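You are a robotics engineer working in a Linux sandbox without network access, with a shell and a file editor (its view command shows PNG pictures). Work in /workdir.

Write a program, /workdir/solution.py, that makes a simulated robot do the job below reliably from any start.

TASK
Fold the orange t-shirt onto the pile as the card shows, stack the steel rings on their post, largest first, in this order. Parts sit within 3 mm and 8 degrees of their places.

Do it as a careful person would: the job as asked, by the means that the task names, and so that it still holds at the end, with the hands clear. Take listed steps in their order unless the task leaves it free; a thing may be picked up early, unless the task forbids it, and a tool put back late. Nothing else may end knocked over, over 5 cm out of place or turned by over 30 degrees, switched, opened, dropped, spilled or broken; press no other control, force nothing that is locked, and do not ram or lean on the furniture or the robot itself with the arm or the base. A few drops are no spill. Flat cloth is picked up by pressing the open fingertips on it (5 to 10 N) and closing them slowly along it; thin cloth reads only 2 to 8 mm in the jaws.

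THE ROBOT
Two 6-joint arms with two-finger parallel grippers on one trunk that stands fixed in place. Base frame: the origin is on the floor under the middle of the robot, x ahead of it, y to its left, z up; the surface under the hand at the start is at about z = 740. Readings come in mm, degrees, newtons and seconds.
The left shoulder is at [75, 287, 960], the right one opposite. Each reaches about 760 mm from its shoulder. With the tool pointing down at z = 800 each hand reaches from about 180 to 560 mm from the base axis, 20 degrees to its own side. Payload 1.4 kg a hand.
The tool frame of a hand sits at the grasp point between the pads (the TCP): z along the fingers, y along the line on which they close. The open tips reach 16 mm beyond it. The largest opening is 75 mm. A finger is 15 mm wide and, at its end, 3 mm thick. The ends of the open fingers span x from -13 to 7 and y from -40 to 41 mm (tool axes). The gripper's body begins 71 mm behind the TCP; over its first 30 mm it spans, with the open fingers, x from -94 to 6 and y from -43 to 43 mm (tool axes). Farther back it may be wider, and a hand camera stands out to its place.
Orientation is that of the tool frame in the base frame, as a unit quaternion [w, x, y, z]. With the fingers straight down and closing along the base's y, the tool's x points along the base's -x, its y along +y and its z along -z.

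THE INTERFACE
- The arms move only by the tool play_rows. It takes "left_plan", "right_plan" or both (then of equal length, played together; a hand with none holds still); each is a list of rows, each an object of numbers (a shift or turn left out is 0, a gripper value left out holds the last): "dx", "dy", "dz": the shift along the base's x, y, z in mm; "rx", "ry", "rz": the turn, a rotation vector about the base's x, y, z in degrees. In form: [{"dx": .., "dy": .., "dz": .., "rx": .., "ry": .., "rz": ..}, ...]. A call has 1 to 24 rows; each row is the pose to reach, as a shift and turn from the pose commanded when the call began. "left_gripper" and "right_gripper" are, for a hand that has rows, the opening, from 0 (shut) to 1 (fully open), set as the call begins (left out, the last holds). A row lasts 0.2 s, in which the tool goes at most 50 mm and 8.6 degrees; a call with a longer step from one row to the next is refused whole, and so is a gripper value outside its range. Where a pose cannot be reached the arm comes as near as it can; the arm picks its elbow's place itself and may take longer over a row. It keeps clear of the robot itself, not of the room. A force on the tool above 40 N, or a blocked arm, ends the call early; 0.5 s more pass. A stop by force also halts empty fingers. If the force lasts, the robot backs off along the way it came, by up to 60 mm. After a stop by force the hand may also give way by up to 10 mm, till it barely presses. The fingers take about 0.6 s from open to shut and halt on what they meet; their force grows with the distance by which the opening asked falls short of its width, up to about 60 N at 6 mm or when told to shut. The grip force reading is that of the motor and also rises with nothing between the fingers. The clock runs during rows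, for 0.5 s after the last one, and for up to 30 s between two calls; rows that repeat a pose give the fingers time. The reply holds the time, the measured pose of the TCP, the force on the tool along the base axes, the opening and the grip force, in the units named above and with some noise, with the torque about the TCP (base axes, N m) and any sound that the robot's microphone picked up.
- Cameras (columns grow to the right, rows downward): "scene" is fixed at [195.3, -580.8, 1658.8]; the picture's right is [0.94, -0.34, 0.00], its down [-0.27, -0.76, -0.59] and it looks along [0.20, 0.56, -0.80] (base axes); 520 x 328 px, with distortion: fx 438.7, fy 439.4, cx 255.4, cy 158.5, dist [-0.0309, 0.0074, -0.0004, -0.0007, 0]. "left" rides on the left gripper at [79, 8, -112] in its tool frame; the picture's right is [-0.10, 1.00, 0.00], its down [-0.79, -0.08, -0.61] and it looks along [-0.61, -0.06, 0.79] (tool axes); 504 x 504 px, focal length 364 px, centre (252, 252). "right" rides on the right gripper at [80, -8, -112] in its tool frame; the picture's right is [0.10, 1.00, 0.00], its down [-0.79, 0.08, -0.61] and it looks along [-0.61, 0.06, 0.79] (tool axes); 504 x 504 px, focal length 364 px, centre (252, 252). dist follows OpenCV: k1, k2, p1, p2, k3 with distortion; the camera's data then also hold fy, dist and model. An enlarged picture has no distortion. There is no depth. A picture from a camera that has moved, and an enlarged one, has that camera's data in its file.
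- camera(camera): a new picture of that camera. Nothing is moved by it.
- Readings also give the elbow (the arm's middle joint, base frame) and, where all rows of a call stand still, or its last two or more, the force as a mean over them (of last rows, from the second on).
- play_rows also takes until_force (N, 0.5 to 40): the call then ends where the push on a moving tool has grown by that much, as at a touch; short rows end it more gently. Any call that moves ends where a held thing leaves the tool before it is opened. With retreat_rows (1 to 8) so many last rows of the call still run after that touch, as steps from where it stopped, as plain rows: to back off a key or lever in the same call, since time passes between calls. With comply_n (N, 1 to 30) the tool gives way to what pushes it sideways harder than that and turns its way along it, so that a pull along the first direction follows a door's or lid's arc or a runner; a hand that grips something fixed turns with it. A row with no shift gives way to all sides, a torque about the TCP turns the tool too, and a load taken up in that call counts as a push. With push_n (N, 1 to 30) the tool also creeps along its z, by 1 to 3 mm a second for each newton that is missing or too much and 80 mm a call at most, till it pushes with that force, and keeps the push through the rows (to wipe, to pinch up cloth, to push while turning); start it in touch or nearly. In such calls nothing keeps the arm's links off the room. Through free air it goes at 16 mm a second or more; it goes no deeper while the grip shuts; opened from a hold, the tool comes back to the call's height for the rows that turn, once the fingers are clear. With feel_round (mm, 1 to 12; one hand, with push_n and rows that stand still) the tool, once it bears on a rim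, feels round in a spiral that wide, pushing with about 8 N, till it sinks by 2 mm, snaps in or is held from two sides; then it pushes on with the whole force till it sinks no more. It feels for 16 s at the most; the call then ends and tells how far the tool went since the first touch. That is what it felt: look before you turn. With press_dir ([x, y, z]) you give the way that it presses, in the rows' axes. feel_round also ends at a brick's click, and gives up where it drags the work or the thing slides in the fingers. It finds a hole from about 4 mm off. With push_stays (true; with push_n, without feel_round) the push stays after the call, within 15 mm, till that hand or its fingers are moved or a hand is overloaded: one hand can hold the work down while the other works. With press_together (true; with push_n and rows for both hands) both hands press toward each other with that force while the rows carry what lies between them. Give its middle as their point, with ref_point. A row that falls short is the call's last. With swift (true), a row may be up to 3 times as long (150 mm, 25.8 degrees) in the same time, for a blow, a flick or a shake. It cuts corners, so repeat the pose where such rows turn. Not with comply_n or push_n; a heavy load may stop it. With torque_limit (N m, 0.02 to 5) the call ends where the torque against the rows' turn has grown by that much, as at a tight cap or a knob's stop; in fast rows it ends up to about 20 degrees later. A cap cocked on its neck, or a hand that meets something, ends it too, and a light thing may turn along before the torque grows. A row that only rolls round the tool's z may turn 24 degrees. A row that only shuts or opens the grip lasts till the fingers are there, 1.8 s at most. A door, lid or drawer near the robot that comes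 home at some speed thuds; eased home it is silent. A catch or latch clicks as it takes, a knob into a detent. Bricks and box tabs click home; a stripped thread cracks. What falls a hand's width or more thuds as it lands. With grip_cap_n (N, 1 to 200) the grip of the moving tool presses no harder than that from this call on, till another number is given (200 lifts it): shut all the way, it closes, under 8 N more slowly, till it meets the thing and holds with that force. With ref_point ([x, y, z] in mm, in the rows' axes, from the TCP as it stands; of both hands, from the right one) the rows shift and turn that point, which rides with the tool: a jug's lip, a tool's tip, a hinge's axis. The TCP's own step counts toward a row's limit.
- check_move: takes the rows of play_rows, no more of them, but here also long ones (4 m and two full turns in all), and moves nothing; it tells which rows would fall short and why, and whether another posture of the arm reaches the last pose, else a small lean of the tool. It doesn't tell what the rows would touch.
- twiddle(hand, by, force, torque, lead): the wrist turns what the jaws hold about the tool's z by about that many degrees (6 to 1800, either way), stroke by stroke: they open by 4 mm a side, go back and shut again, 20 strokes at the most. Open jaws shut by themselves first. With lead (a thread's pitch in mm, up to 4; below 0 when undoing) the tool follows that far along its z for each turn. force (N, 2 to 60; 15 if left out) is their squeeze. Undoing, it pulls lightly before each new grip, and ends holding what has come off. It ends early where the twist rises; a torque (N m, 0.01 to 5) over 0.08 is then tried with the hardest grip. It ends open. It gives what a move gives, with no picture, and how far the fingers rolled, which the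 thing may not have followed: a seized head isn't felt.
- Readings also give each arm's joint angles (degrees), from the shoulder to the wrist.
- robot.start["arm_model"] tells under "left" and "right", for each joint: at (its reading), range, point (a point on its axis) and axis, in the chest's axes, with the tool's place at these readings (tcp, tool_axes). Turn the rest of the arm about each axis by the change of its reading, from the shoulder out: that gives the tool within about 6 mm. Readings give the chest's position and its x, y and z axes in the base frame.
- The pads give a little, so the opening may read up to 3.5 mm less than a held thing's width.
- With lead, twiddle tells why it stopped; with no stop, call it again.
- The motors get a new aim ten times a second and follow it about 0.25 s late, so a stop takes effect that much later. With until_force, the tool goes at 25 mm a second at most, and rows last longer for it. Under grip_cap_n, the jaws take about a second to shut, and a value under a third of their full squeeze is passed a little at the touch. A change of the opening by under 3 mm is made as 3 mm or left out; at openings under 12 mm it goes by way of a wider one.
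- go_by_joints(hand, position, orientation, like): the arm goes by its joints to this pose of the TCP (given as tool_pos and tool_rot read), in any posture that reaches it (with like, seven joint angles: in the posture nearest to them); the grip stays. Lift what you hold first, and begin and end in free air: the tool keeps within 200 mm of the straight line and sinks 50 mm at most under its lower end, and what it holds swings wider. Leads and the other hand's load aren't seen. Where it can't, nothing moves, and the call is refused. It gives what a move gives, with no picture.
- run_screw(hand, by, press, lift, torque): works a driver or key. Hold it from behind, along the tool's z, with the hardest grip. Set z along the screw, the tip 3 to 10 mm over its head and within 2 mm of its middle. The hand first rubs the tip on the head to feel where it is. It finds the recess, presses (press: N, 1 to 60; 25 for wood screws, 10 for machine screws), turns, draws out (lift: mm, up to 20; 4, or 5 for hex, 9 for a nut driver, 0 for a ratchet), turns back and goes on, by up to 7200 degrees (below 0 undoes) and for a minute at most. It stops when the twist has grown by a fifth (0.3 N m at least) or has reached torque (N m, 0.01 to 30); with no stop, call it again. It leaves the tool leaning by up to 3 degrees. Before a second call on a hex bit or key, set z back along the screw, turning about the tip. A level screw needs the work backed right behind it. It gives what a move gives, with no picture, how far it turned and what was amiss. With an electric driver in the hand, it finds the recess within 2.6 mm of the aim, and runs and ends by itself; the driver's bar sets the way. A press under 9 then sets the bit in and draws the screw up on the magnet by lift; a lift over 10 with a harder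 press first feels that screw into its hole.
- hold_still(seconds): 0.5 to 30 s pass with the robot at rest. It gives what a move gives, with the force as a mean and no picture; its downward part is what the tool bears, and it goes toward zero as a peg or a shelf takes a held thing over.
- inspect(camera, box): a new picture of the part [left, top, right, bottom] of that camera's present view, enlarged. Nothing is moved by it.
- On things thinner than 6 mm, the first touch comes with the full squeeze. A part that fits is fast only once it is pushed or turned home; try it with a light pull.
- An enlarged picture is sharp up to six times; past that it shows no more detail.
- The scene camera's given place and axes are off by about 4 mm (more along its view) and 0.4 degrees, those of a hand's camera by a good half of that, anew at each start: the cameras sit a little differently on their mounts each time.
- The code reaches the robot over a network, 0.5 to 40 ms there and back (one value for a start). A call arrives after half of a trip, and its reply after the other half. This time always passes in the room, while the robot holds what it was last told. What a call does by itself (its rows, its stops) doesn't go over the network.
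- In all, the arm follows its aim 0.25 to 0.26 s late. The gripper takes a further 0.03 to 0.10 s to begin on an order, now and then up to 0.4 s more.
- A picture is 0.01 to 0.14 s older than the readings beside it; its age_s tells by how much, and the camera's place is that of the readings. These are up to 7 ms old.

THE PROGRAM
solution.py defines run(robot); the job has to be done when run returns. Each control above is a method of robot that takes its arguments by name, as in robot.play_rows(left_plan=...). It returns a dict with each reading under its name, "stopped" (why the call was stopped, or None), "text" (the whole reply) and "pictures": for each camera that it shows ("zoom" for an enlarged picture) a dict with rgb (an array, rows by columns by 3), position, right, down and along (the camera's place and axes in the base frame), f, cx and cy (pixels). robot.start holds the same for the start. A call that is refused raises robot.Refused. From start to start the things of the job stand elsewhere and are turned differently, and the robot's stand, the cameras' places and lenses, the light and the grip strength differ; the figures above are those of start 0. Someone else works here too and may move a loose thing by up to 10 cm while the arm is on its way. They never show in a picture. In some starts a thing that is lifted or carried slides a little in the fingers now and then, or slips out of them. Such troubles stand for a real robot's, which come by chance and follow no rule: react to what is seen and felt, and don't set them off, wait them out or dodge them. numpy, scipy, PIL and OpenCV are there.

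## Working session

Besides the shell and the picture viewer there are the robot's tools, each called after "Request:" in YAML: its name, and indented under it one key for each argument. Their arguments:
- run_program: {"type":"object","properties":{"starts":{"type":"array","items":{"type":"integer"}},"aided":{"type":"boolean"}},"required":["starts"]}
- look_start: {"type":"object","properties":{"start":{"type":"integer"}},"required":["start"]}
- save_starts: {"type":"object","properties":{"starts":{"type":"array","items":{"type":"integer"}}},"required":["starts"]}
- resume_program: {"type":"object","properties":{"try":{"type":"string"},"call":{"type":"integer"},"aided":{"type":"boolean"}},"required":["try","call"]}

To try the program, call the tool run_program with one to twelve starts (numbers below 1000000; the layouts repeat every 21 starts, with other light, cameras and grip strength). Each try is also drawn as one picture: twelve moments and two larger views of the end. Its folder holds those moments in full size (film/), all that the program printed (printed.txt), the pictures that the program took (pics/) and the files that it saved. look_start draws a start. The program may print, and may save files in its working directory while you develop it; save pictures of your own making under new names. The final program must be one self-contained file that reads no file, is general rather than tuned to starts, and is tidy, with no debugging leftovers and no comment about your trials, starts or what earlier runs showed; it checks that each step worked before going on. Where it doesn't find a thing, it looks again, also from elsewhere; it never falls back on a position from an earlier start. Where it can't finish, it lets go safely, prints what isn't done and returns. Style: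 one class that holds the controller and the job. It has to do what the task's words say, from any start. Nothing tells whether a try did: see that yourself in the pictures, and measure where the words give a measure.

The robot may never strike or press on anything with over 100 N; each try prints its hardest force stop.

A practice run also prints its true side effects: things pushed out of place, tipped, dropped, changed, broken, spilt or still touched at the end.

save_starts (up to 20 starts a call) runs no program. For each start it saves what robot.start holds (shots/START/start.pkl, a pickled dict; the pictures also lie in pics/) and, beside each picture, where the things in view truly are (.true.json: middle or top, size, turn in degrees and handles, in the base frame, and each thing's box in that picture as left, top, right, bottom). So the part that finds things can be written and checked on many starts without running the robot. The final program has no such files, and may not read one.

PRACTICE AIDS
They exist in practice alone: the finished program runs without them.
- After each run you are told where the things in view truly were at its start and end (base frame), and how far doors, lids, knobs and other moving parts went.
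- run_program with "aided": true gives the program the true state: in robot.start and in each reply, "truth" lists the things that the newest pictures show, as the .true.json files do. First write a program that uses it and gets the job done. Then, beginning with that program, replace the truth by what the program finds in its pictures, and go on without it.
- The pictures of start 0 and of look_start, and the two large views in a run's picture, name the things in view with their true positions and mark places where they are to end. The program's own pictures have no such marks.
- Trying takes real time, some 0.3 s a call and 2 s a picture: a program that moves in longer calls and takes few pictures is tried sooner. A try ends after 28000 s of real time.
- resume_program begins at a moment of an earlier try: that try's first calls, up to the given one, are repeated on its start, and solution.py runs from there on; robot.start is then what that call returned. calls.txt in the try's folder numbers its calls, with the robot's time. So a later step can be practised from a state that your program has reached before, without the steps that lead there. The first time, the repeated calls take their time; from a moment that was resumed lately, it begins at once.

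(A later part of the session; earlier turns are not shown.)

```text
truly, at the start (base frame, mm): orange t-shirt middle [421.0, 270.0, 742.0], its own corners (two of the hem, then the upper outer ends) [[202.0, 88.0, 742.0], [178.0, 420.0, 742.0], [518.0, 530.0, 743.0], [553.0, 27.0, 743.0]], the middle of its top edge [623.0, 285.0, 742.0], 100% lying open; large ballast ring middle [614.0, -129.0, 746.0], turned -100.0 degrees; medium ballast ring middle [569.0, -46.0, 746.0], turned 90.0 degrees; small ballast ring middle [477.0, 10.0, 746.0], turned 97.0 degrees; tiny ballast ring middle [400.0, -273.0, 746.0], turned -11.0 degrees; folded orange t-shirt middle [287.0, -106.0, 771.0], turned -88.0 degrees; folded orange t-shirt middle [298.0, -101.0, 750.0], turned -90.0 degrees; gauge block box middle [320.0, -360.0, 754.0], turned -94.0 degrees; load cell box middle [410.0, -360.0, 760.0], turned -85.0 degrees; address label middle [560.0, -380.0, 815.0], turned -90.0 degrees; label feeder middle [586.0, -380.0, 777.0], turned -90.0 degrees
truly, at the end (base frame, mm): orange t-shirt middle [423.0, 269.0, 742.0], its own corners (two of the hem, then the upper outer ends) [[210.0, 84.0, 742.0], [179.0, 416.0, 742.0], [518.0, 530.0, 742.0], [553.0, 26.0, 742.0]], the middle of its top edge [623.0, 284.0, 742.0], 100% lying open; large ballast ring middle [479.0, -82.0, 754.0], turned 170.0 degrees; medium ballast ring middle [480.0, -83.0, 766.0], turned -31.0 degrees; small ballast ring middle [480.0, -82.0, 778.0], turned 52.0 degrees; tiny ballast ring middle [480.0, -82.0, 790.0], turned 22.0 degrees; folded orange t-shirt middle [287.0, -106.0, 771.0], turned -88.0 degrees; folded orange t-shirt middle [298.0, -101.0, 750.0], turned -90.0 degrees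; folding card middle [739.0, -105.0, 834.0], turned -90.0 degrees; load cell box middle [410.0, -360.0, 760.0], turned -85.0 degrees; address label middle [560.0, -380.0, 815.0], turned -90.0 degrees; label feeder middle [586.0, -380.0, 777.0], turned -90.0 degrees; gauge block box middle [320.0, -360.0, 754.0], turned -94.0 degrees; probe box middle [230.0, -360.0, 755.0], turned -87.0 degrees
truly, parts that move: brown carton left top flap turns from 90 (shut) to 0 (open) degrees: 0 at the start, 0 to 0 on the way, 0 at the end; brown carton front top flap turns from 90 (shut) to 0 (open) degrees: 0 at the start, 0 to 0 on the way, 0 at the end

start 176: the program ran to its end; ended at 222 s after 166 calls; force stops 0; side effects: none; picture: runs/013_start176/film.png
truly, at the start (base frame, mm): orange t-shirt middle [410.0, 299.0, 742.0], its own corners (two of the hem, then the upper outer ends) [[194.0, 113.0, 742.0], [165.0, 444.0, 742.0], [502.0, 560.0, 743.0], [546.0, 57.0, 743.0]], the middle of its top edge [612.0, 316.0, 742.0], 100% lying open; large ballast ring middle [578.0, -137.0, 746.0], turned 79.0 degrees; medium ballast ring middle [623.0, 83.0, 746.0], turned -89.0 degrees; small ballast ring middle [494.0, -263.0, 746.0], turned -98.0 degrees; tiny ballast ring middle [567.0, -254.0, 746.0], turned -172.0 degrees; brown carton left bottom flap middle [250.0, -560.0, 748.0], turned to 0.0 degrees (shut 90.0, open 0.0); probe box middle [230.0, -360.0, 755.0], turned -87.0 degrees; gauge block box middle [320.0, -360.0, 754.0], turned -94.0 degrees; brown carton left wall middle [335.0, -560.0, 748.0], turned to 2.0 degrees (shut 90.0, open 0.0); brown carton front bottom flap middle [246.0, -595.0, 742.0], turned to 0.0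 degrees (shut 90.0, open 0.0); brown carton middle [335.0, -595.0, 742.0], turned -90.0 degrees; load cell box middle [410.0, -360.0, 760.0], turned -85.0 degrees; brown carton left top flap middle [420.0, -560.0, 748.0], turned to 0.0 degrees (shut 90.0, open 0.0); brown carton front top flap middle [424.0, -595.0, 742.0], turned to 0.0 degrees (shut 90.0, open 0.0); folded orange t-shirt middle [297.0, -151.0, 771.0], turned -90.0 degrees; folded orange t-shirt middle [307.0, -148.0, 750.0], turned -93.0 degrees
truly, at the end (base frame, mm): orange t-shirt middle [410.0, 299.0, 742.0], its own corners (two of the hem, then the upper outer ends) [[194.0, 113.0, 742.0], [165.0, 444.0, 742.0], [502.0, 560.0, 743.0], [546.0, 57.0, 743.0]], the middle of its top edge [612.0, 316.0, 742.0], 100% lying open; large ballast ring middle [480.0, -82.0, 754.0], turned -31.0 degrees; medium ballast ring middle [480.0, -82.0, 766.0], turned 163.0 degrees; small ballast ring middle [480.0, -82.0, 778.0], turned -96.0 degrees; tiny ballast ring middle [480.0, -82.0, 790.0], turned 109.0 degrees; folded orange t-shirt middle [297.0, -151.0, 771.0], turned -90.0 degrees; folded orange t-shirt middle [307.0, -148.0, 750.0], turned -93.0 degrees; folding card middle [748.0, -47.0, 834.0], turned -88.0 degrees; load cell box middle [410.0, -360.0, 760.0], turned -85.0 degrees; address label middle [560.0, -380.0, 815.0], turned -90.0 degrees; label feeder middle [586.0, -380.0, 777.0], turned -90.0 degrees; gauge block box middle [320.0, -360.0, 754.0], turned -94.0 degrees; probe box middle [230.0, -360.0, 755.0], turned -87.0 degrees
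truly, parts that move: brown carton left bottom flap turns from 90 (shut) to 0 (open) degrees: 0 at the start, 0 to 0 on the way, 0 at the end; brown carton left wall turns from 90 (shut) to 0 (open) degrees: 2 at the start, 2 to 2 on the way, 2 at the end; brown carton front bottom flap turns from 90 (shut) to 0 (open) degrees: 0 at the start, 0 to 0 on the way, 0 at the end; brown carton left top flap turns from 90 (shut) to 0 (open) degrees: 0 at the start, 0 to 0 on the way, 0 at the end; brown carton front top flap turns from 90 (shut) to 0 (open) degrees: 0 at the start, 0 to 0 on the way, 0 at the end; brown carton back bottom flap turns from 90 (shut) to 0 (open) degrees: 0 at the start, 0 to 0 on the way, 0 at the end

start 187: the program ran to its end; ended at 149 s after 76 calls; force stops 0; side effects: none; picture: runs/013_start187/film.png
truly, at the start (base frame, mm): orange t-shirt middle [415.0, 208.0, 742.0], its own corners (two of the hem, then the upper outer ends) [[191.0, 32.0, 742.0], [177.0, 365.0, 742.0], [519.0, 465.0, 743.0], [540.0, -39.0, 743.0]], the middle of its top edge [618.0, 217.0, 742.0], 100% lying open; large ballast ring middle [540.0, -295.0, 746.0], turned -19.0 degrees; medium ballast ring middle [658.0, -5.0, 746.0], turned -61.0 degrees; small ballast ring middle [620.0, -196.0, 746.0], turned 16.0 degrees; tiny ballast ring middle [490.0, -411.0, 746.0], turned -135.0 degrees; probe box middle [230.0, -460.0, 755.0], turned -87.0 degrees; gauge block box middle [320.0, -460.0, 754.0], turned -94.0 degrees; brown carton left bottom flap middle [250.0, -660.0, 748.0], turned to 0.0 degrees (shut 90.0, open 0.0); load cell box middle [410.0, -460.0, 760.0], turned -85.0 degrees; brown carton left wall middle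 [335.0, -660.0, 748.0], turned to 2.0 degrees (shut 90.0, open 0.0); brown carton front bottom flap middle [246.0, -695.0, 742.0], turned to 0.0 degrees (shut 90.0, open 0.0); folded orange t-shirt middle [305.0, -255.0, 771.0], turned -84.0 degrees; brown carton middle [335.0, -695.0, 742.0], turned -90.0 degrees; brown carton left top flap middle [420.0, -660.0, 748.0], turned to 0.0 degrees (shut 90.0, open 0.0); folded orange t-shirt middle [317.0, -246.0, 750.0], turned -86.0 degrees; address label middle [560.0, -480.0, 815.0], turned -90.0 degrees
truly, at the end (base frame, mm): orange t-shirt middle [415.0, 208.0, 742.0], its own corners (two of the hem, then the upper outer ends) [[191.0, 32.0, 742.0], [177.0, 365.0, 742.0], [519.0, 465.0, 743.0], [540.0, -39.0, 743.0]], the middle of its top edge [618.0, 217.0, 742.0], 100% lying open; large ballast ring middle [479.0, -182.0, 754.0], turned -64.0 degrees; medium ballast ring middle [658.0, -5.0, 746.0], turned -61.0 degrees; small ballast ring middle [620.0, -196.0, 746.0], turned 16.0 degrees; tiny ballast ring middle [490.0, -411.0, 746.0], turned -135.0 degrees; folded orange t-shirt middle [305.0, -255.0, 771.0], turned -84.0 degrees; folded orange t-shirt middle [317.0, -246.0, 750.0], turned -86.0 degrees; load cell box middle [410.0, -460.0, 760.0], turned -85.0 degrees; gauge block box middle [320.0, -460.0, 754.0], turned -94.0 degrees; address label middle [560.0, -480.0, 815.0], turned -90.0 degrees; label feeder middle [586.0, -480.0, 777.0], turned -90.0 degrees; brown carton left top flap middle [420.0, -660.0, 748.0], turned to 0.0 degrees (shut 90.0, open 0.0); folding card middle [739.0, -205.0, 834.0], turned -90.0 degrees; brown carton front top flap middle [424.0, -695.0, 742.0], turned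 to 0.0 degrees (shut 90.0, open 0.0)
truly, parts that move: brown carton left bottom flap turns from 90 (shut) to 0 (open) degrees: 0 at the start, 0 to 0 on the way, 0 at the end; brown carton left wall turns from 90 (shut) to 0 (open) degrees: 2 at the start, 2 to 2 on the way, 2 at the end; brown carton front bottom flap turns from 90 (shut) to 0 (open) degrees: 0 at the start, 0 to 0 on the way, 0 at the end; brown carton left top flap turns from 90 (shut) to 0 (open) degrees: 0 at the start, 0 to 0 on the way, 0 at the end; brown carton front top flap turns from 90 (shut) to 0 (open) degrees: 0 at the start, 0 to 0 on the way, 0 at the end

start 98: the program ran to its end; ended at 239 s after 145 calls; force stops 0; side effects: none; picture: runs/013_start98/film.png
truly, at the start (base frame, mm): orange t-shirt middle [409.0, 221.0, 742.0], its own corners (two of the hem, then the upper outer ends) [[189.0, 40.0, 742.0], [167.0, 373.0, 742.0], [507.0, 481.0, 743.0], [540.0, -23.0, 743.0]], the middle of its top edge [611.0, 234.0, 742.0], 100% lying open; large ballast ring middle [552.0, -105.0, 746.0], turned 111.0 degrees; medium ballast ring middle [530.0, -307.0, 746.0], turned 14.0 degrees; small ballast ring middle [604.0, -299.0, 746.0], turned 34.0 degrees; tiny ballast ring middle [606.0, -206.0, 746.0], turned -111.0 degrees; folded orange t-shirt middle [290.0, -202.0, 771.0], turned -89.0 degrees; folded orange t-shirt middle [300.0, -198.0, 750.0], turned -92.0 degrees; gauge block box middle [320.0, -410.0, 754.0], turned -94.0 degrees; load cell box middle [410.0, -410.0, 760.0], turned -85.0 degrees; probe box middle [230.0, -410.0, 755.0], turned -87.0 degrees; address label middle [560.0, -430.0, 815.0], turned -90.0 degrees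; label feeder middle [586.0, -430.0, 777.0], turned -90.0 degrees
truly, at the end (base frame, mm): orange t-shirt middle [409.0, 221.0, 742.0], its own corners (two of the hem, then the upper outer ends) [[189.0, 40.0, 742.0], [167.0, 373.0, 742.0], [507.0, 481.0, 743.0], [540.0, -23.0, 743.0]], the middle of its top edge [611.0, 234.0, 742.0], 100% lying open; large ballast ring middle [480.0, -131.0, 754.0], turned 75.0 degrees; medium ballast ring middle [480.0, -132.0, 766.0], turned -18.0 degrees; tiny ballast ring middle [606.0, -206.0, 746.0], turned -111.0 degrees; load cell box middle [410.0, -410.0, 760.0], turned -85.0 degrees; gauge block box middle [320.0, -410.0, 754.0], turned -94.0 degrees; address label middle [560.0, -430.0, 815.0], turned -90.0 degrees; folded orange t-shirt middle [290.0, -202.0, 771.0], turned -89.0 degrees; folded orange t-shirt middle [300.0, -198.0, 750.0], turned -92.0 degrees; label feeder middle [586.0, -430.0, 777.0], turned -90.0 degrees; brown carton left top flap middle [420.0, -610.0, 748.0], turned to 0.0 degrees (shut 90.0, open 0.0); brown carton left wall middle [335.0, -610.0, 748.0], turned to 2.0 degrees (shut 90.0, open 0.0); brown carton left bottom flap middle [250.0, -610.0, 748.0], turned to 0.0 degrees (shut 90.0, open 0.0); brown carton front top flap middle [424.0, -645.0, 742.0], turned to 0.0 degrees (shut 90.0, open 0.0); brown carton middle [335.0, -645.0, 742.0], turned -90.0 degrees; brown carton front bottom flap middle [246.0, -645.0, 742.0], turned to 0.0 degrees (shut 90.0, open 0.0)
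truly, parts that move: brown carton left top flap turns from 90 (shut) to 0 (open) degrees: 0 at the start, 0 to 0 on the way, 0 at the end; brown carton left wall turns from 90 (shut) to 0 (open) degrees: 2 at the start, 2 to 2 on the way, 2 at the end; brown carton left bottom flap turns from 90 (shut) to 0 (open) degrees: 0 at the start, 0 to 0 on the way, 0 at the end; brown carton front bottom flap turns from 90 (shut) to 0 (open) degrees: 0 at the start, 0 to 0 on the way, 0 at the end; brown carton front top flap turns from 90 (shut) to 0 (open) degrees: 0 at the start, 0 to 0 on the way, 0 at the end

start 51: the program ran to its end; ended at 238 s after 153 calls; force stops 0; side effects: none; picture: runs/013_start51/film.png
truly, at the start (base frame, mm): orange t-shirt middle [412.0, 244.0, 742.0], its own corners (two of the hem, then the upper outer ends) [[181.0, 77.0, 742.0], [181.0, 410.0, 742.0], [527.0, 496.0, 743.0], [527.0, -8.0, 743.0]], the middle of its top edge [615.0, 244.0, 742.0], 100% lying open; large ballast ring middle [488.0, -303.0, 746.0], turned 11.0 degrees; medium ballast ring middle [598.0, -114.0, 746.0], turned 55.0 degrees; small ballast ring middle [600.0, -321.0, 746.0], turned -139.0 degrees; tiny ballast ring middle [522.0, -193.0, 746.0], turned 9.0 degrees; folded orange t-shirt middle [289.0, -177.0, 771.0], turned -85.0 degrees; folded orange t-shirt middle [301.0, -170.0, 750.0], turned -88.0 degrees; gauge block box middle [320.0, -410.0, 754.0], turned -94.0 degrees; load cell box middle [410.0, -410.0, 760.0], turned -85.0 degrees; probe box middle [230.0, -410.0, 755.0], turned -87.0 degrees; address label middle [560.0, -430.0, 815.0], turned -90.0 degrees; label feeder middle [586.0, -430.0, 777.0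], turned -90.0 degrees; folding card middle [740.0, -171.0, 834.0], turned -94.0 degrees
truly, at the end (base frame, mm): orange t-shirt middle [412.0, 244.0, 742.0], its own corners (two of the hem, then the upper outer ends) [[181.0, 77.0, 742.0], [181.0, 410.0, 742.0], [527.0, 496.0, 742.0], [527.0, -8.0, 742.0]], the middle of its top edge [615.0, 244.0, 742.0], 100% lying open; large ballast ring middle [480.0, -133.0, 754.0], turned 13.0 degrees; medium ballast ring middle [480.0, -132.0, 766.0], turned -39.0 degrees; small ballast ring middle [600.0, -321.0, 746.0], turned -139.0 degrees; tiny ballast ring middle [522.0, -193.0, 746.0], turned 9.0 degrees; load cell box middle [410.0, -410.0, 760.0], turned -85.0 degrees; gauge block box middle [320.0, -410.0, 754.0], turned -94.0 degrees; address label middle [560.0, -430.0, 815.0], turned -90.0 degrees; folded orange t-shirt middle [289.0, -177.0, 771.0], turned -85.0 degrees; probe box middle [230.0, -410.0, 755.0], turned -87.0 degrees; folded orange t-shirt middle [301.0, -170.0, 750.0], turned -88.0 degrees; label feeder middle [586.0, -430.0, 777.0], turned -90.0 degrees; brown carton left wall middle [335.0, -610.0, 748.0], turned to 2.0 degrees (shut 90.0, open 0.0); brown carton left top flap middle [420.0, -610.0, 748.0], turned to 0.0 degrees (shut 90.0, open 0.0); brown carton left bottom flap middle [250.0, -610.0, 748.0], turned to 0.0 degrees (shut 90.0, open 0.0); brown carton middle [335.0, -645.0, 742.0], turned -90.0 degrees
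truly, parts that move: brown carton left top flap turns from 90 (shut) to 0 (open) degrees: 0 at the start, 0 to 0 on the way, 0 at the end; brown carton left wall turns from 90 (shut) to 0 (open) degrees: 2 at the start, 2 to 2 on the way, 2 at the end; brown carton left bottom flap turns from 90 (shut) to 0 (open) degrees: 0 at the start, 0 to 0 on the way, 0 at the end; brown carton front top flap turns from 90 (shut) to 0 (open) degrees: 0 at the start, 0 to 0 on the way, 0 at the end

start 76: the program ran to its end; ended at 184 s after 136 calls; force stops 0; side effects: none; picture: runs/013_start76/film.png
truly, at the start (base frame, mm): orange t-shirt middle [422.0, 263.0, 742.0], its own corners (two of the hem, then the upper outer ends) [[208.0, 74.0, 742.0], [175.0, 406.0, 742.0], [512.0, 525.0, 743.0], [561.0, 23.0, 743.0]], the middle of its top edge [624.0, 282.0, 742.0], 100% lying open; large ballast ring middle [539.0, -214.0, 746.0], turned 6.0 degrees; medium ballast ring middle [605.0, -102.0, 746.0], turned -100.0 degrees; small ballast ring middle [545.0, -324.0, 746.0], turned 140.0 degrees; tiny ballast ring middle [471.0, -325.0, 746.0], turned -75.0 degrees; folded orange t-shirt middle [295.0, -171.0, 771.0], turned -89.0 degrees; folded orange t-shirt middle [305.0, -167.0, 750.0], turned -92.0 degrees; gauge block box middle [320.0, -410.0, 754.0], turned -94.0 degrees; load cell box middle [410.0, -410.0, 760.0], turned -85.0 degrees; probe box middle [230.0, -410.0, 755.0], turned -87.0 degrees; address label middle [560.0, -430.0, 815.0], turned -90.0 degrees; label feeder middle [586.0, -430.0, 777.0], turned -90.0 degrees; brown carton left wall middle [335.0, -610.0, 748.0], turned to 2.0 degrees (shut 90.0, open 0.0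); folding card middle [738.0, -195.0, 834.0], turned -88.0 degrees
truly, at the end (base frame, mm): orange t-shirt middle [422.0, 263.0, 742.0], its own corners (two of the hem, then the upper outer ends) [[208.0, 74.0, 742.0], [175.0, 406.0, 742.0], [512.0, 525.0, 743.0], [561.0, 23.0, 743.0]], the middle of its top edge [624.0, 282.0, 742.0], 100% lying open; large ballast ring middle [479.0, -132.0, 754.0], turned 79.0 degrees; medium ballast ring middle [480.0, -132.0, 766.0], turned 125.0 degrees; small ballast ring middle [479.0, -132.0, 778.0], turned 86.0 degrees; tiny ballast ring middle [480.0, -133.0, 790.0], turned -87.0 degrees; folded orange t-shirt middle [295.0, -171.0, 771.0], turned -89.0 degrees; folded orange t-shirt middle [305.0, -167.0, 750.0], turned -92.0 degrees; folding card middle [738.0, -195.0, 834.0], turned -88.0 degrees; load cell box middle [410.0, -410.0, 760.0], turned -85.0 degrees; address label middle [560.0, -430.0, 815.0], turned -90.0 degrees; label feeder middle [586.0, -430.0, 777.0], turned -90.0 degrees; gauge block box middle [320.0, -410.0, 754.0], turned -94.0 degrees; probe box middle [230.0, -410.0, 755.0], turned -87.0 degrees
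truly, parts that move: brown carton left wall turns from 90 (shut) to 0 (open) degrees: 2 at the start, 2 to 2 on the way, 2 at the end; brown carton left top flap turns from 90 (shut) to 0 (open) degrees: 0 at the start, 0 to 0 on the way, 0 at the end; brown carton left bottom flap turns from 90 (shut) to 0 (open) degrees: 0 at the start, 0 to 0 on the way, 0 at the end
```

```bash
cd /workdir/runs; for s in 66 47 187 98 51; do echo == $s; grep -v "creep\|  plate\|HOLE" 013_start$s/log.txt | cut -c1-230 | tail -n 22; done
```

```text
== 66
[104] picked True t=127.8 rt=315 tip=[414.6  53.5 848.1] err=[ -4.8   4.6 -11.9] [-0.   1.3  1.5] z=[-0.02, -0.0, -1.0] F=[-1.3, -0.5, -2.3] o=47.9
  ring v31 [467.4 -84.2 829.1] [ 1.5 -0.6] 0.82 true [array([467., -80., 829.,   4.])]
  ring v32 [477.4 -89.  820.1] [-1.1 -1.1] 0.85 true [array([478., -86., 820.,   5.])]
  ring v33 [479.2 -85.1 818.6] [-0.7 -1.1] 0.77 true [array([480., -84., 818.,   5.])]
  ring v34 [479.3 -84.3 817.7] [-0.5 -1.2] 0.73 true [array([480., -84., 818.,   5.])]
  ring v35 [479.1 -84.2 817.5] [-0.6 -1.2] 0.77 true [array([480., -84., 818.,   5.])]
  ring v36 [478.3 -81.3 793.7] [-0.9 -0.1] 0.82 true [array([480., -81., 793.,   4.])]
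  ring v37 [478.4 -82.5 790.6] [ 0.1 -1.5] 0.82 true [array([480., -82., 790.,   5.])]
  ring v38 [475.7 -81.9 765.6] [1.8 4.3] 0.64 true [array([480., -82., 766.,   0.])]
[129] STACKED (49.0, 12.0) True t=154.8 rt=378 tip=[483.  -80.6 879. ] err=[ 6.6  1.4 19. ] [ 1.3 -2.1  0. ] z=[0.06, 0.03, -1.0] F=[-0.1, -0.2, -1.3] o=75.0
PICK right 40.0 [ 607. -276.  746.] 22 60
  ring v39 [ 637.8 -268.8  741.4] [1.4 4.1] 0.77 true [array([ 642., -273.,  746.,    0.])]
  ring v40 [ 621.6 -257.8  748.4] [-6.6  5.5] 0.2 true [array([ 642., -273.,  746.,    0.])]
[134] picked False t=166.5 rt=401 tip=[ 638.1 -265.6  860. ] err=[-1.   0.5 -0. ] [-0.   0.3  0.4] z=[0.34, 0.33, -0.88] F=[1.9, -0.4, -1.2] o=61.9
survey (array([476.8, -85.7, 746.2]), 86.88230895996094) [(31, [462, -244], 1.19), (40, [610, -277], 1.07), (31, [473, -239], 1.21)]
survey (array([476.8, -85.7, 746.2]), 86.88230895996094) [(31, [467, -240], 1.2), (40, [617, -275], 1.11), (31, [480, -238], 1.23)]
NOTE 145 {'right hand out of reach, approached as far as the arm can': 'row 7 (row 7: joint 4 at its end (1 is at the shoulder); short by 10.0 mm and 0.0 degrees)'}
survey (array([476.8, -85.7, 746.2]), 86.88230895996094) [(31, [461, -244], 1.21), (40, [608, -279], 1.07), (31, [474, -239], 1.23)]
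survey (array([476.8, -85.7, 746.2]), 86.88230895996094) [(31, [468, -240], 1.2), (40, [617, -276], 1.13), (31, [480, -238], 1.21)]
survey (array([476.8, -85.7, 746.2]), 86.88230895996094) [(31, [461, -244], 1.19), (40, [608, -277], 1.09), (31, [473, -240], 1.23)]
survey (array([476.8, -85.7, 746.2]), 86.88230895996094) [(31, [467, -240], 1.19), (40, [616, -276], 1.11), (31, [479, -238], 1.21)]
UNFINISHED the 40 mm ring is not on the post
== 47
  ring v23 [483.5 -80.8 833.9] [ 0.3 -1.1] 0.83 true [array([483., -83., 833.,   2.])]
  ring v24 [481.5 -81.  830.5] [ 0.5 -1.3] 0.82 true [array([481., -83., 830.,   2.])]
  ring v25 [476.7 -82.6 817.3] [ 0.  -0.4] 0.83 true [array([476., -85., 818.,   1.])]
  ring v26 [476.7 -82.9 816.9] [-0.2 -0.5] 0.85 true [array([476., -85., 818.,   1.])]
  ring v27 [476.9 -82.7 817. ] [-0.4 -0.6] 0.85 true [array([476., -85., 818.,   1.])]
  ring v28 [476.6 -81.9 816.6] [-0.1 -0.6] 0.88 true [array([476., -85., 818.,   1.])]
  ring v29 [476.2 -81.4 815.3] [-0.2 -2.1] 0.88 true [array([476., -85., 818.,   4.])]
  ring v30 [481.3 -79.  832.3] [ 0.7 -3.3] 0.87 true [array([481., -80., 833.,   5.])]
  ring v31 [478.7 -82.6 817.6] [-0.6  0.2] 0.88 true [array([478., -82., 817.,   3.])]
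  ring v32 [480.2 -81.6 795.3] [ 1.4 -0.4] 0.85 true [array([480., -82., 796.,   2.])]
  ring v33 [480.  -81.3 776.7] [-1.2  3.3] 0.67 true [array([480., -82., 778.,   0.])]
[127] STACKED (40.0, 24.0) True t=164.4 rt=377 tip=[479.3 -84.9 865.9] err=[ 1.1 -2.   5.9] [ 0.  -0.6  0.4] z=[0.04, 0.02, -1.0] F=[-1.0, -1.1, 0.1] o=74.9
PICK right 31.0 [ 665. -263.  746.] 30 0
  ring v34 [ 668.7 -267.   744.5] [-0.3 -2.9] 0.44 true [array([ 671., -268.,  746.,    0.])]
[130] picked False t=171.6 rt=391 tip=[ 673.  -263.9  863.3] err=[ 3.7 -1.2  3.3] [-0.2 -1.   0.1] z=[0.55, 0.03, -0.84] F=[0.8, -0.1, 1.2] o=53.0
survey (array([479.6, -84. , 748.5]), 1.3749375343322754) [(31, [665, -265], 1.12)]
survey (array([479.6, -84. , 748.5]), 1.3749375343322754) [(31, [660, -263], 1.13), (31, [668, -266], 0.83)]
survey (array([479.6, -84. , 748.5]), 1.3749375343322754) [(31, [662, -266], 1.11)]
survey (array([479.6, -84. , 748.5]), 1.3749375343322754) [(31, [660, -264], 1.1), (31, [670, -267], 0.83)]
survey (array([479.6, -84. , 748.5]), 1.3749375343322754) [(31, [663, -265], 1.13)]
survey (array([479.6, -84. , 748.5]), 1.3749375343322754) [(31, [661, -264], 1.14), (31, [668, -266], 0.85)]
UNFINISHED the 31 mm ring is not on the post
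== 187
PICK right 58.0 [ 556. -279.  746.] 0 60
  ring v5 [ 543.5 -296.   743.2] [ 6.8 -2.6] 0.9 true [array([ 540., -295.,  746.,    0.])]
  ring v6 [ 540.2 -293.8  742.5] [-1.2 -0.2] 0.89 true [array([ 540., -295.,  746.,    0.])]
[21] down t=34.8 rt=93 tip=[ 537.4 -294.7  740.4] err=[-2.3 -0.1  3.6] [-0.   0.5  0.3] z=[-0.01, -0.0, -1.0] F=[0.7, 0.7, 6.2] o=74.2
[23] picked True t=38.2 rt=99 tip=[ 544.5 -292.   856. ] err=[ 4.8  2.7 -4. ] [ 0.9 -0.8 -0.3] z=[0.01, 0.01, -1.0] F=[-4.3, -0.6, -1.7] o=56.0
  ring v7 [ 482.8 -177.3  822.6] [-1.2 -1.3] 0.76 true [array([ 484., -183.,  826.,    1.])]
  ring v8 [ 479.3 -176.2  824.4] [-0.8 -2. ] 0.75 true [array([ 480., -183.,  827.,    1.])]
  ring v9 [ 480.4 -175.5  817. ] [-0.9 -2.3] 0.74 true [array([ 481., -182.,  822.,    0.])]
  ring v10 [ 477.6 -175.8  802.6] [-0.8 -1.2] 0.71 true [array([ 479., -182.,  807.,    1.])]
  ring v11 [ 476.9 -176.1  792.4] [-0.6 -1.4] 0.76 true [array([ 479., -182.,  796.,    0.])]
  ring v12 [ 480.3 -176.1  750.3] [-1.   0.3] 0.73 true [array([ 479., -182.,  754.,    0.])]
[43] STACKED (58.0, 0.0) True t=60.4 rt=151 tip=[ 482.2 -176.3  864.3] err=[4.3 0.4 4.3] [ 0.2 -1.1 -0.2] z=[0.02, 0.0, -1.0] F=[-2.0, -0.5, -0.7] o=74.0
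PICK right 49.0 [645.  11. 746.] 46 20
  ring v13 [667.5  56.  746. ] [0. 0.] 0.0 true [array([658.,  -5., 746.,   0.])]
[46] picked False t=65.5 rt=162 tip=[648.8  16.2 858.8] err=[-0.2  0.7 -1.2] [0.4 0.1 0.3] z=[0.5, 0.55, -0.67] F=[0.1, -0.4, 0.5] o=71.0
survey (array([ 482.4, -179.6,  744.8]), 3.533298969268799) [(40, [635, -179], 1.17), (31, [505, -407], 1.15), (49, [644, 8], 1.09)]
survey (array([ 482.4, -179.6,  744.8]), 3.533298969268799) [(49, [652, 10], 1.13), (40, [640, -177], 1.18), (31, [499, -408], 1.17), (40, [612, -186], 1.13), (49, [635, 3], 1.11)]
survey (array([ 482.4, -179.6,  744.8]), 3.533298969268799) [(40, [634, -179], 1.18), (31, [504, -406], 1.13), (49, [643, 8], 1.11)]
survey (array([ 482.4, -179.6,  744.8]), 3.533298969268799) [(49, [652, 10], 1.13), (40, [640, -176], 1.16), (31, [499, -407], 1.19), (40, [613, -185], 1.15), (49, [634, 3], 1.12)]
survey (array([ 482.4, -179.6,  744.8]), 3.533298969268799) [(40, [634, -179], 1.16), (31, [505, -407], 1.15), (49, [644, 9], 1.13)]
survey (array([ 482.4, -179.6,  744.8]), 3.533298969268799) [(49, [653, 11], 1.15), (40, [640, -177], 1.16), (31, [499, -407], 1.2), (49, [635, 4], 1.11), (40, [613, -185], 1.1), (31, [690, -461], 0.62)]
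UNFINISHED the 49 mm ring is not on the post
== 98
  ring v22 [ 480.8 -123.7  807.6] [-0.6 -2.8] 0.71 true [array([ 483., -133.,  818.,    2.])]
  ring v23 [ 476.8 -123.5  823.3] [-1.  -1.1] 0.7 true [array([ 478., -132.,  828.,    2.])]
  ring v24 [ 479.6 -123.9  817.7] [-0.6 -1.6] 0.73 true [array([ 479., -131.,  823.,    1.])]
  ring v25 [ 480.1 -124.2  810.3] [-1.  -1.5] 0.71 true [array([ 480., -131.,  816.,    1.])]
  ring v26 [ 480.2 -125.   807.8] [-0.2 -1.5] 0.7 true [array([ 480., -131.,  813.,    1.])]
  ring v27 [ 479.7 -126.2  807.7] [-0.1 -1.6] 0.71 true [array([ 479., -132.,  812.,    1.])]
  ring v28 [ 478.3 -126.7  798. ] [ 0.2 -1.2] 0.69 true [array([ 479., -132.,  803.,    1.])]
  ring v29 [ 478.3 -123.9  763.2] [0.  0.6] 0.74 true [array([ 480., -132.,  766.,    0.])]
[102] STACKED (49.0, 12.0) True t=124.1 rt=296 tip=[ 479.4 -126.7  863.3] err=[ 0.8 -0.3  3.3] [ 0.2 -0.2  0.4] z=[0.0, 0.0, -1.0] F=[-2.6, -1.1, -1.3] o=75.0
PICK right 40.0 [ 585. -298.  746.] 0 -260
  ring v30 [ 603.5 -300.3  739. ] [-1.9 -1.6] 0.96 true [array([ 604., -299.,  746.,    0.])]
  ring v31 [ 602.4 -297.   743.2] [ 0.1 -4.6] 0.83 true [array([ 604., -299.,  746.,    0.])]
[112] down t=140.2 rt=326 tip=[ 614.  -298.2  754.9] err=[11.5 -0.3  4.6] [-0.1 -2.8  0.2] z=[0.09, 0.0, -1.0] F=[6.3, 0.4, 5.5] o=61.9
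[115] picked False t=144.8 rt=333 tip=[ 615.9 -296.8  882.6] err=[13.4  1.2 22.6] [ 0.3 -3.8  0.1] z=[0.19, 0.01, -0.98] F=[4.3, -0.1, 0.8] o=75.0
NOTE 116 {'right hand out of reach, approached as far as the arm can': 'row 15 (row 15: joint 4 at its end (1 is at the shoulder); short by 18.0 mm and 6.0 degrees)'}
survey (array([ 481.2, -126.9,  742.5]), 85.43421936035156) [(31, [602, -208], 1.16), (40, [570, -303], 0.67), (40, [586, -317], 0.61)]
survey (array([ 481.2, -126.9,  742.5]), 85.43421936035156) [(31, [607, -211], 1.01), (40, [576, -306], 1.0), (31, [586, -205], 1.12)]
survey (array([ 481.2, -126.9,  742.5]), 85.43421936035156) [(40, [565, -305], 1.1), (31, [598, -211], 1.06), (40, [586, -316], 0.66)]
survey (array([ 481.2, -126.9,  742.5]), 85.43421936035156) [(40, [576, -307], 1.15), (31, [607, -211], 1.02), (31, [585, -206], 1.11)]
survey (array([ 481.2, -126.9,  742.5]), 85.43421936035156) [(31, [597, -210], 1.14), (40, [564, -305], 1.04), (40, [587, -316], 0.74)]
survey (array([ 481.2, -126.9,  742.5]), 85.43421936035156) [(40, [575, -306], 1.17), (31, [607, -211], 0.92), (31, [585, -206], 0.99)]
UNFINISHED the 40 mm ring is not on the post
== 51
  ring v26 [ 475.3 -130.4  825.4] [-0.8  1.4] 0.78 true [array([ 476., -133.,  825.,    4.])]
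  ring v27 [ 476.3 -130.5  820.8] [-0.8  1.8] 0.77 true [array([ 478., -133.,  822.,    4.])]
  ring v28 [ 477.  -130.6  816.3] [-0.5  1.1] 0.74 true [array([ 477., -134.,  818.,    4.])]
  ring v29 [ 477.4 -130.5  815.8] [-0.5  0.9] 0.74 true [array([ 477., -134.,  818.,    4.])]
  ring v30 [ 477.6 -130.4  815.6] [-0.5  0.9] 0.75 true [array([ 477., -134.,  818.,    4.])]
  ring v31 [ 477.5 -130.5  815.3] [-0.6  1. ] 0.76 true [array([ 477., -134.,  818.,    4.])]
  ring v32 [ 477.  -130.8  813.1] [ 0.6 -3.5] 0.72 true [array([ 477., -134.,  818.,    4.])]
  ring v33 [ 481.8 -129.1  830.8] [ 0.9 -4.5] 0.83 true [array([ 483., -132.,  830.,    5.])]
  ring v34 [ 477.1 -129.1  815.3] [ 0.4 -1.2] 0.73 true [array([ 479., -133.,  817.,    2.])]
  ring v35 [ 476.8 -127.6  802.3] [-0.2 -1.4] 0.75 true [array([ 480., -132.,  803.,    1.])]
  ring v36 [ 481.8 -128.8  766.1] [ 0.  -0.2] 0.77 true [array([ 480., -132.,  766.,    0.])]
[120] STACKED (49.0, 12.0) True t=141.2 rt=384 tip=[ 485.8 -125.7  863.3] err=[8.  2.9 3.3] [ 0.7 -1.7  0.4] z=[0.03, 0.01, -1.0] F=[1.3, -0.2, -1.0] o=75.0
PICK right 40.0 [ 606. -340.  746.] 38 -60
  ring v37 [ 614.1 -323.9  750.3] [-0.9 -6.6] 0.46 true [array([ 600., -321.,  746.,    0.])]
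[123] picked False t=152.2 rt=406 tip=[ 605.6 -341.4  853.4] err=[-2.7  3.4 -6.6] [0.5 0.1 0.5] z=[0.27, -0.54, -0.79] F=[-5.9, -0.8, -0.1] o=62.0
survey (array([ 480.8, -127.4,  746.8]), 85.97195434570312) [(31, [520, -197], 1.19), (40, [589, -331], 0.81), (40, [605, -340], 1.02), (31, [533, -204], 0.76)]
survey (array([ 480.8, -127.4,  746.8]), 85.97195434570312) [(31, [525, -197], 1.24), (40, [593, -332], 1.13), (31, [510, -196], 1.14), (31, [746, -142], 0.6), (31, [535, -210], 1.11)]
survey (array([ 480.8, -127.4,  746.8]), 85.97195434570312) [(31, [518, -198], 1.22), (40, [606, -341], 1.08), (31, [533, -204], 0.68)]
survey (array([ 480.8, -127.4,  746.8]), 85.97195434570312) [(31, [525, -197], 1.23), (40, [593, -332], 1.07), (31, [510, -196], 1.17), (31, [537, -210], 1.19)]
survey (array([ 480.8, -127.4,  746.8]), 85.97195434570312) [(31, [518, -199], 1.2), (40, [605, -341], 0.99), (31, [533, -204], 0.85)]
survey (array([ 480.8, -127.4,  746.8]), 85.97195434570312) [(31, [526, -197], 1.25), (40, [595, -332], 1.16), (31, [510, -197], 1.16), (31, [536, -210], 1.07)]
UNFINISHED the 40 mm ring is not on the post
```

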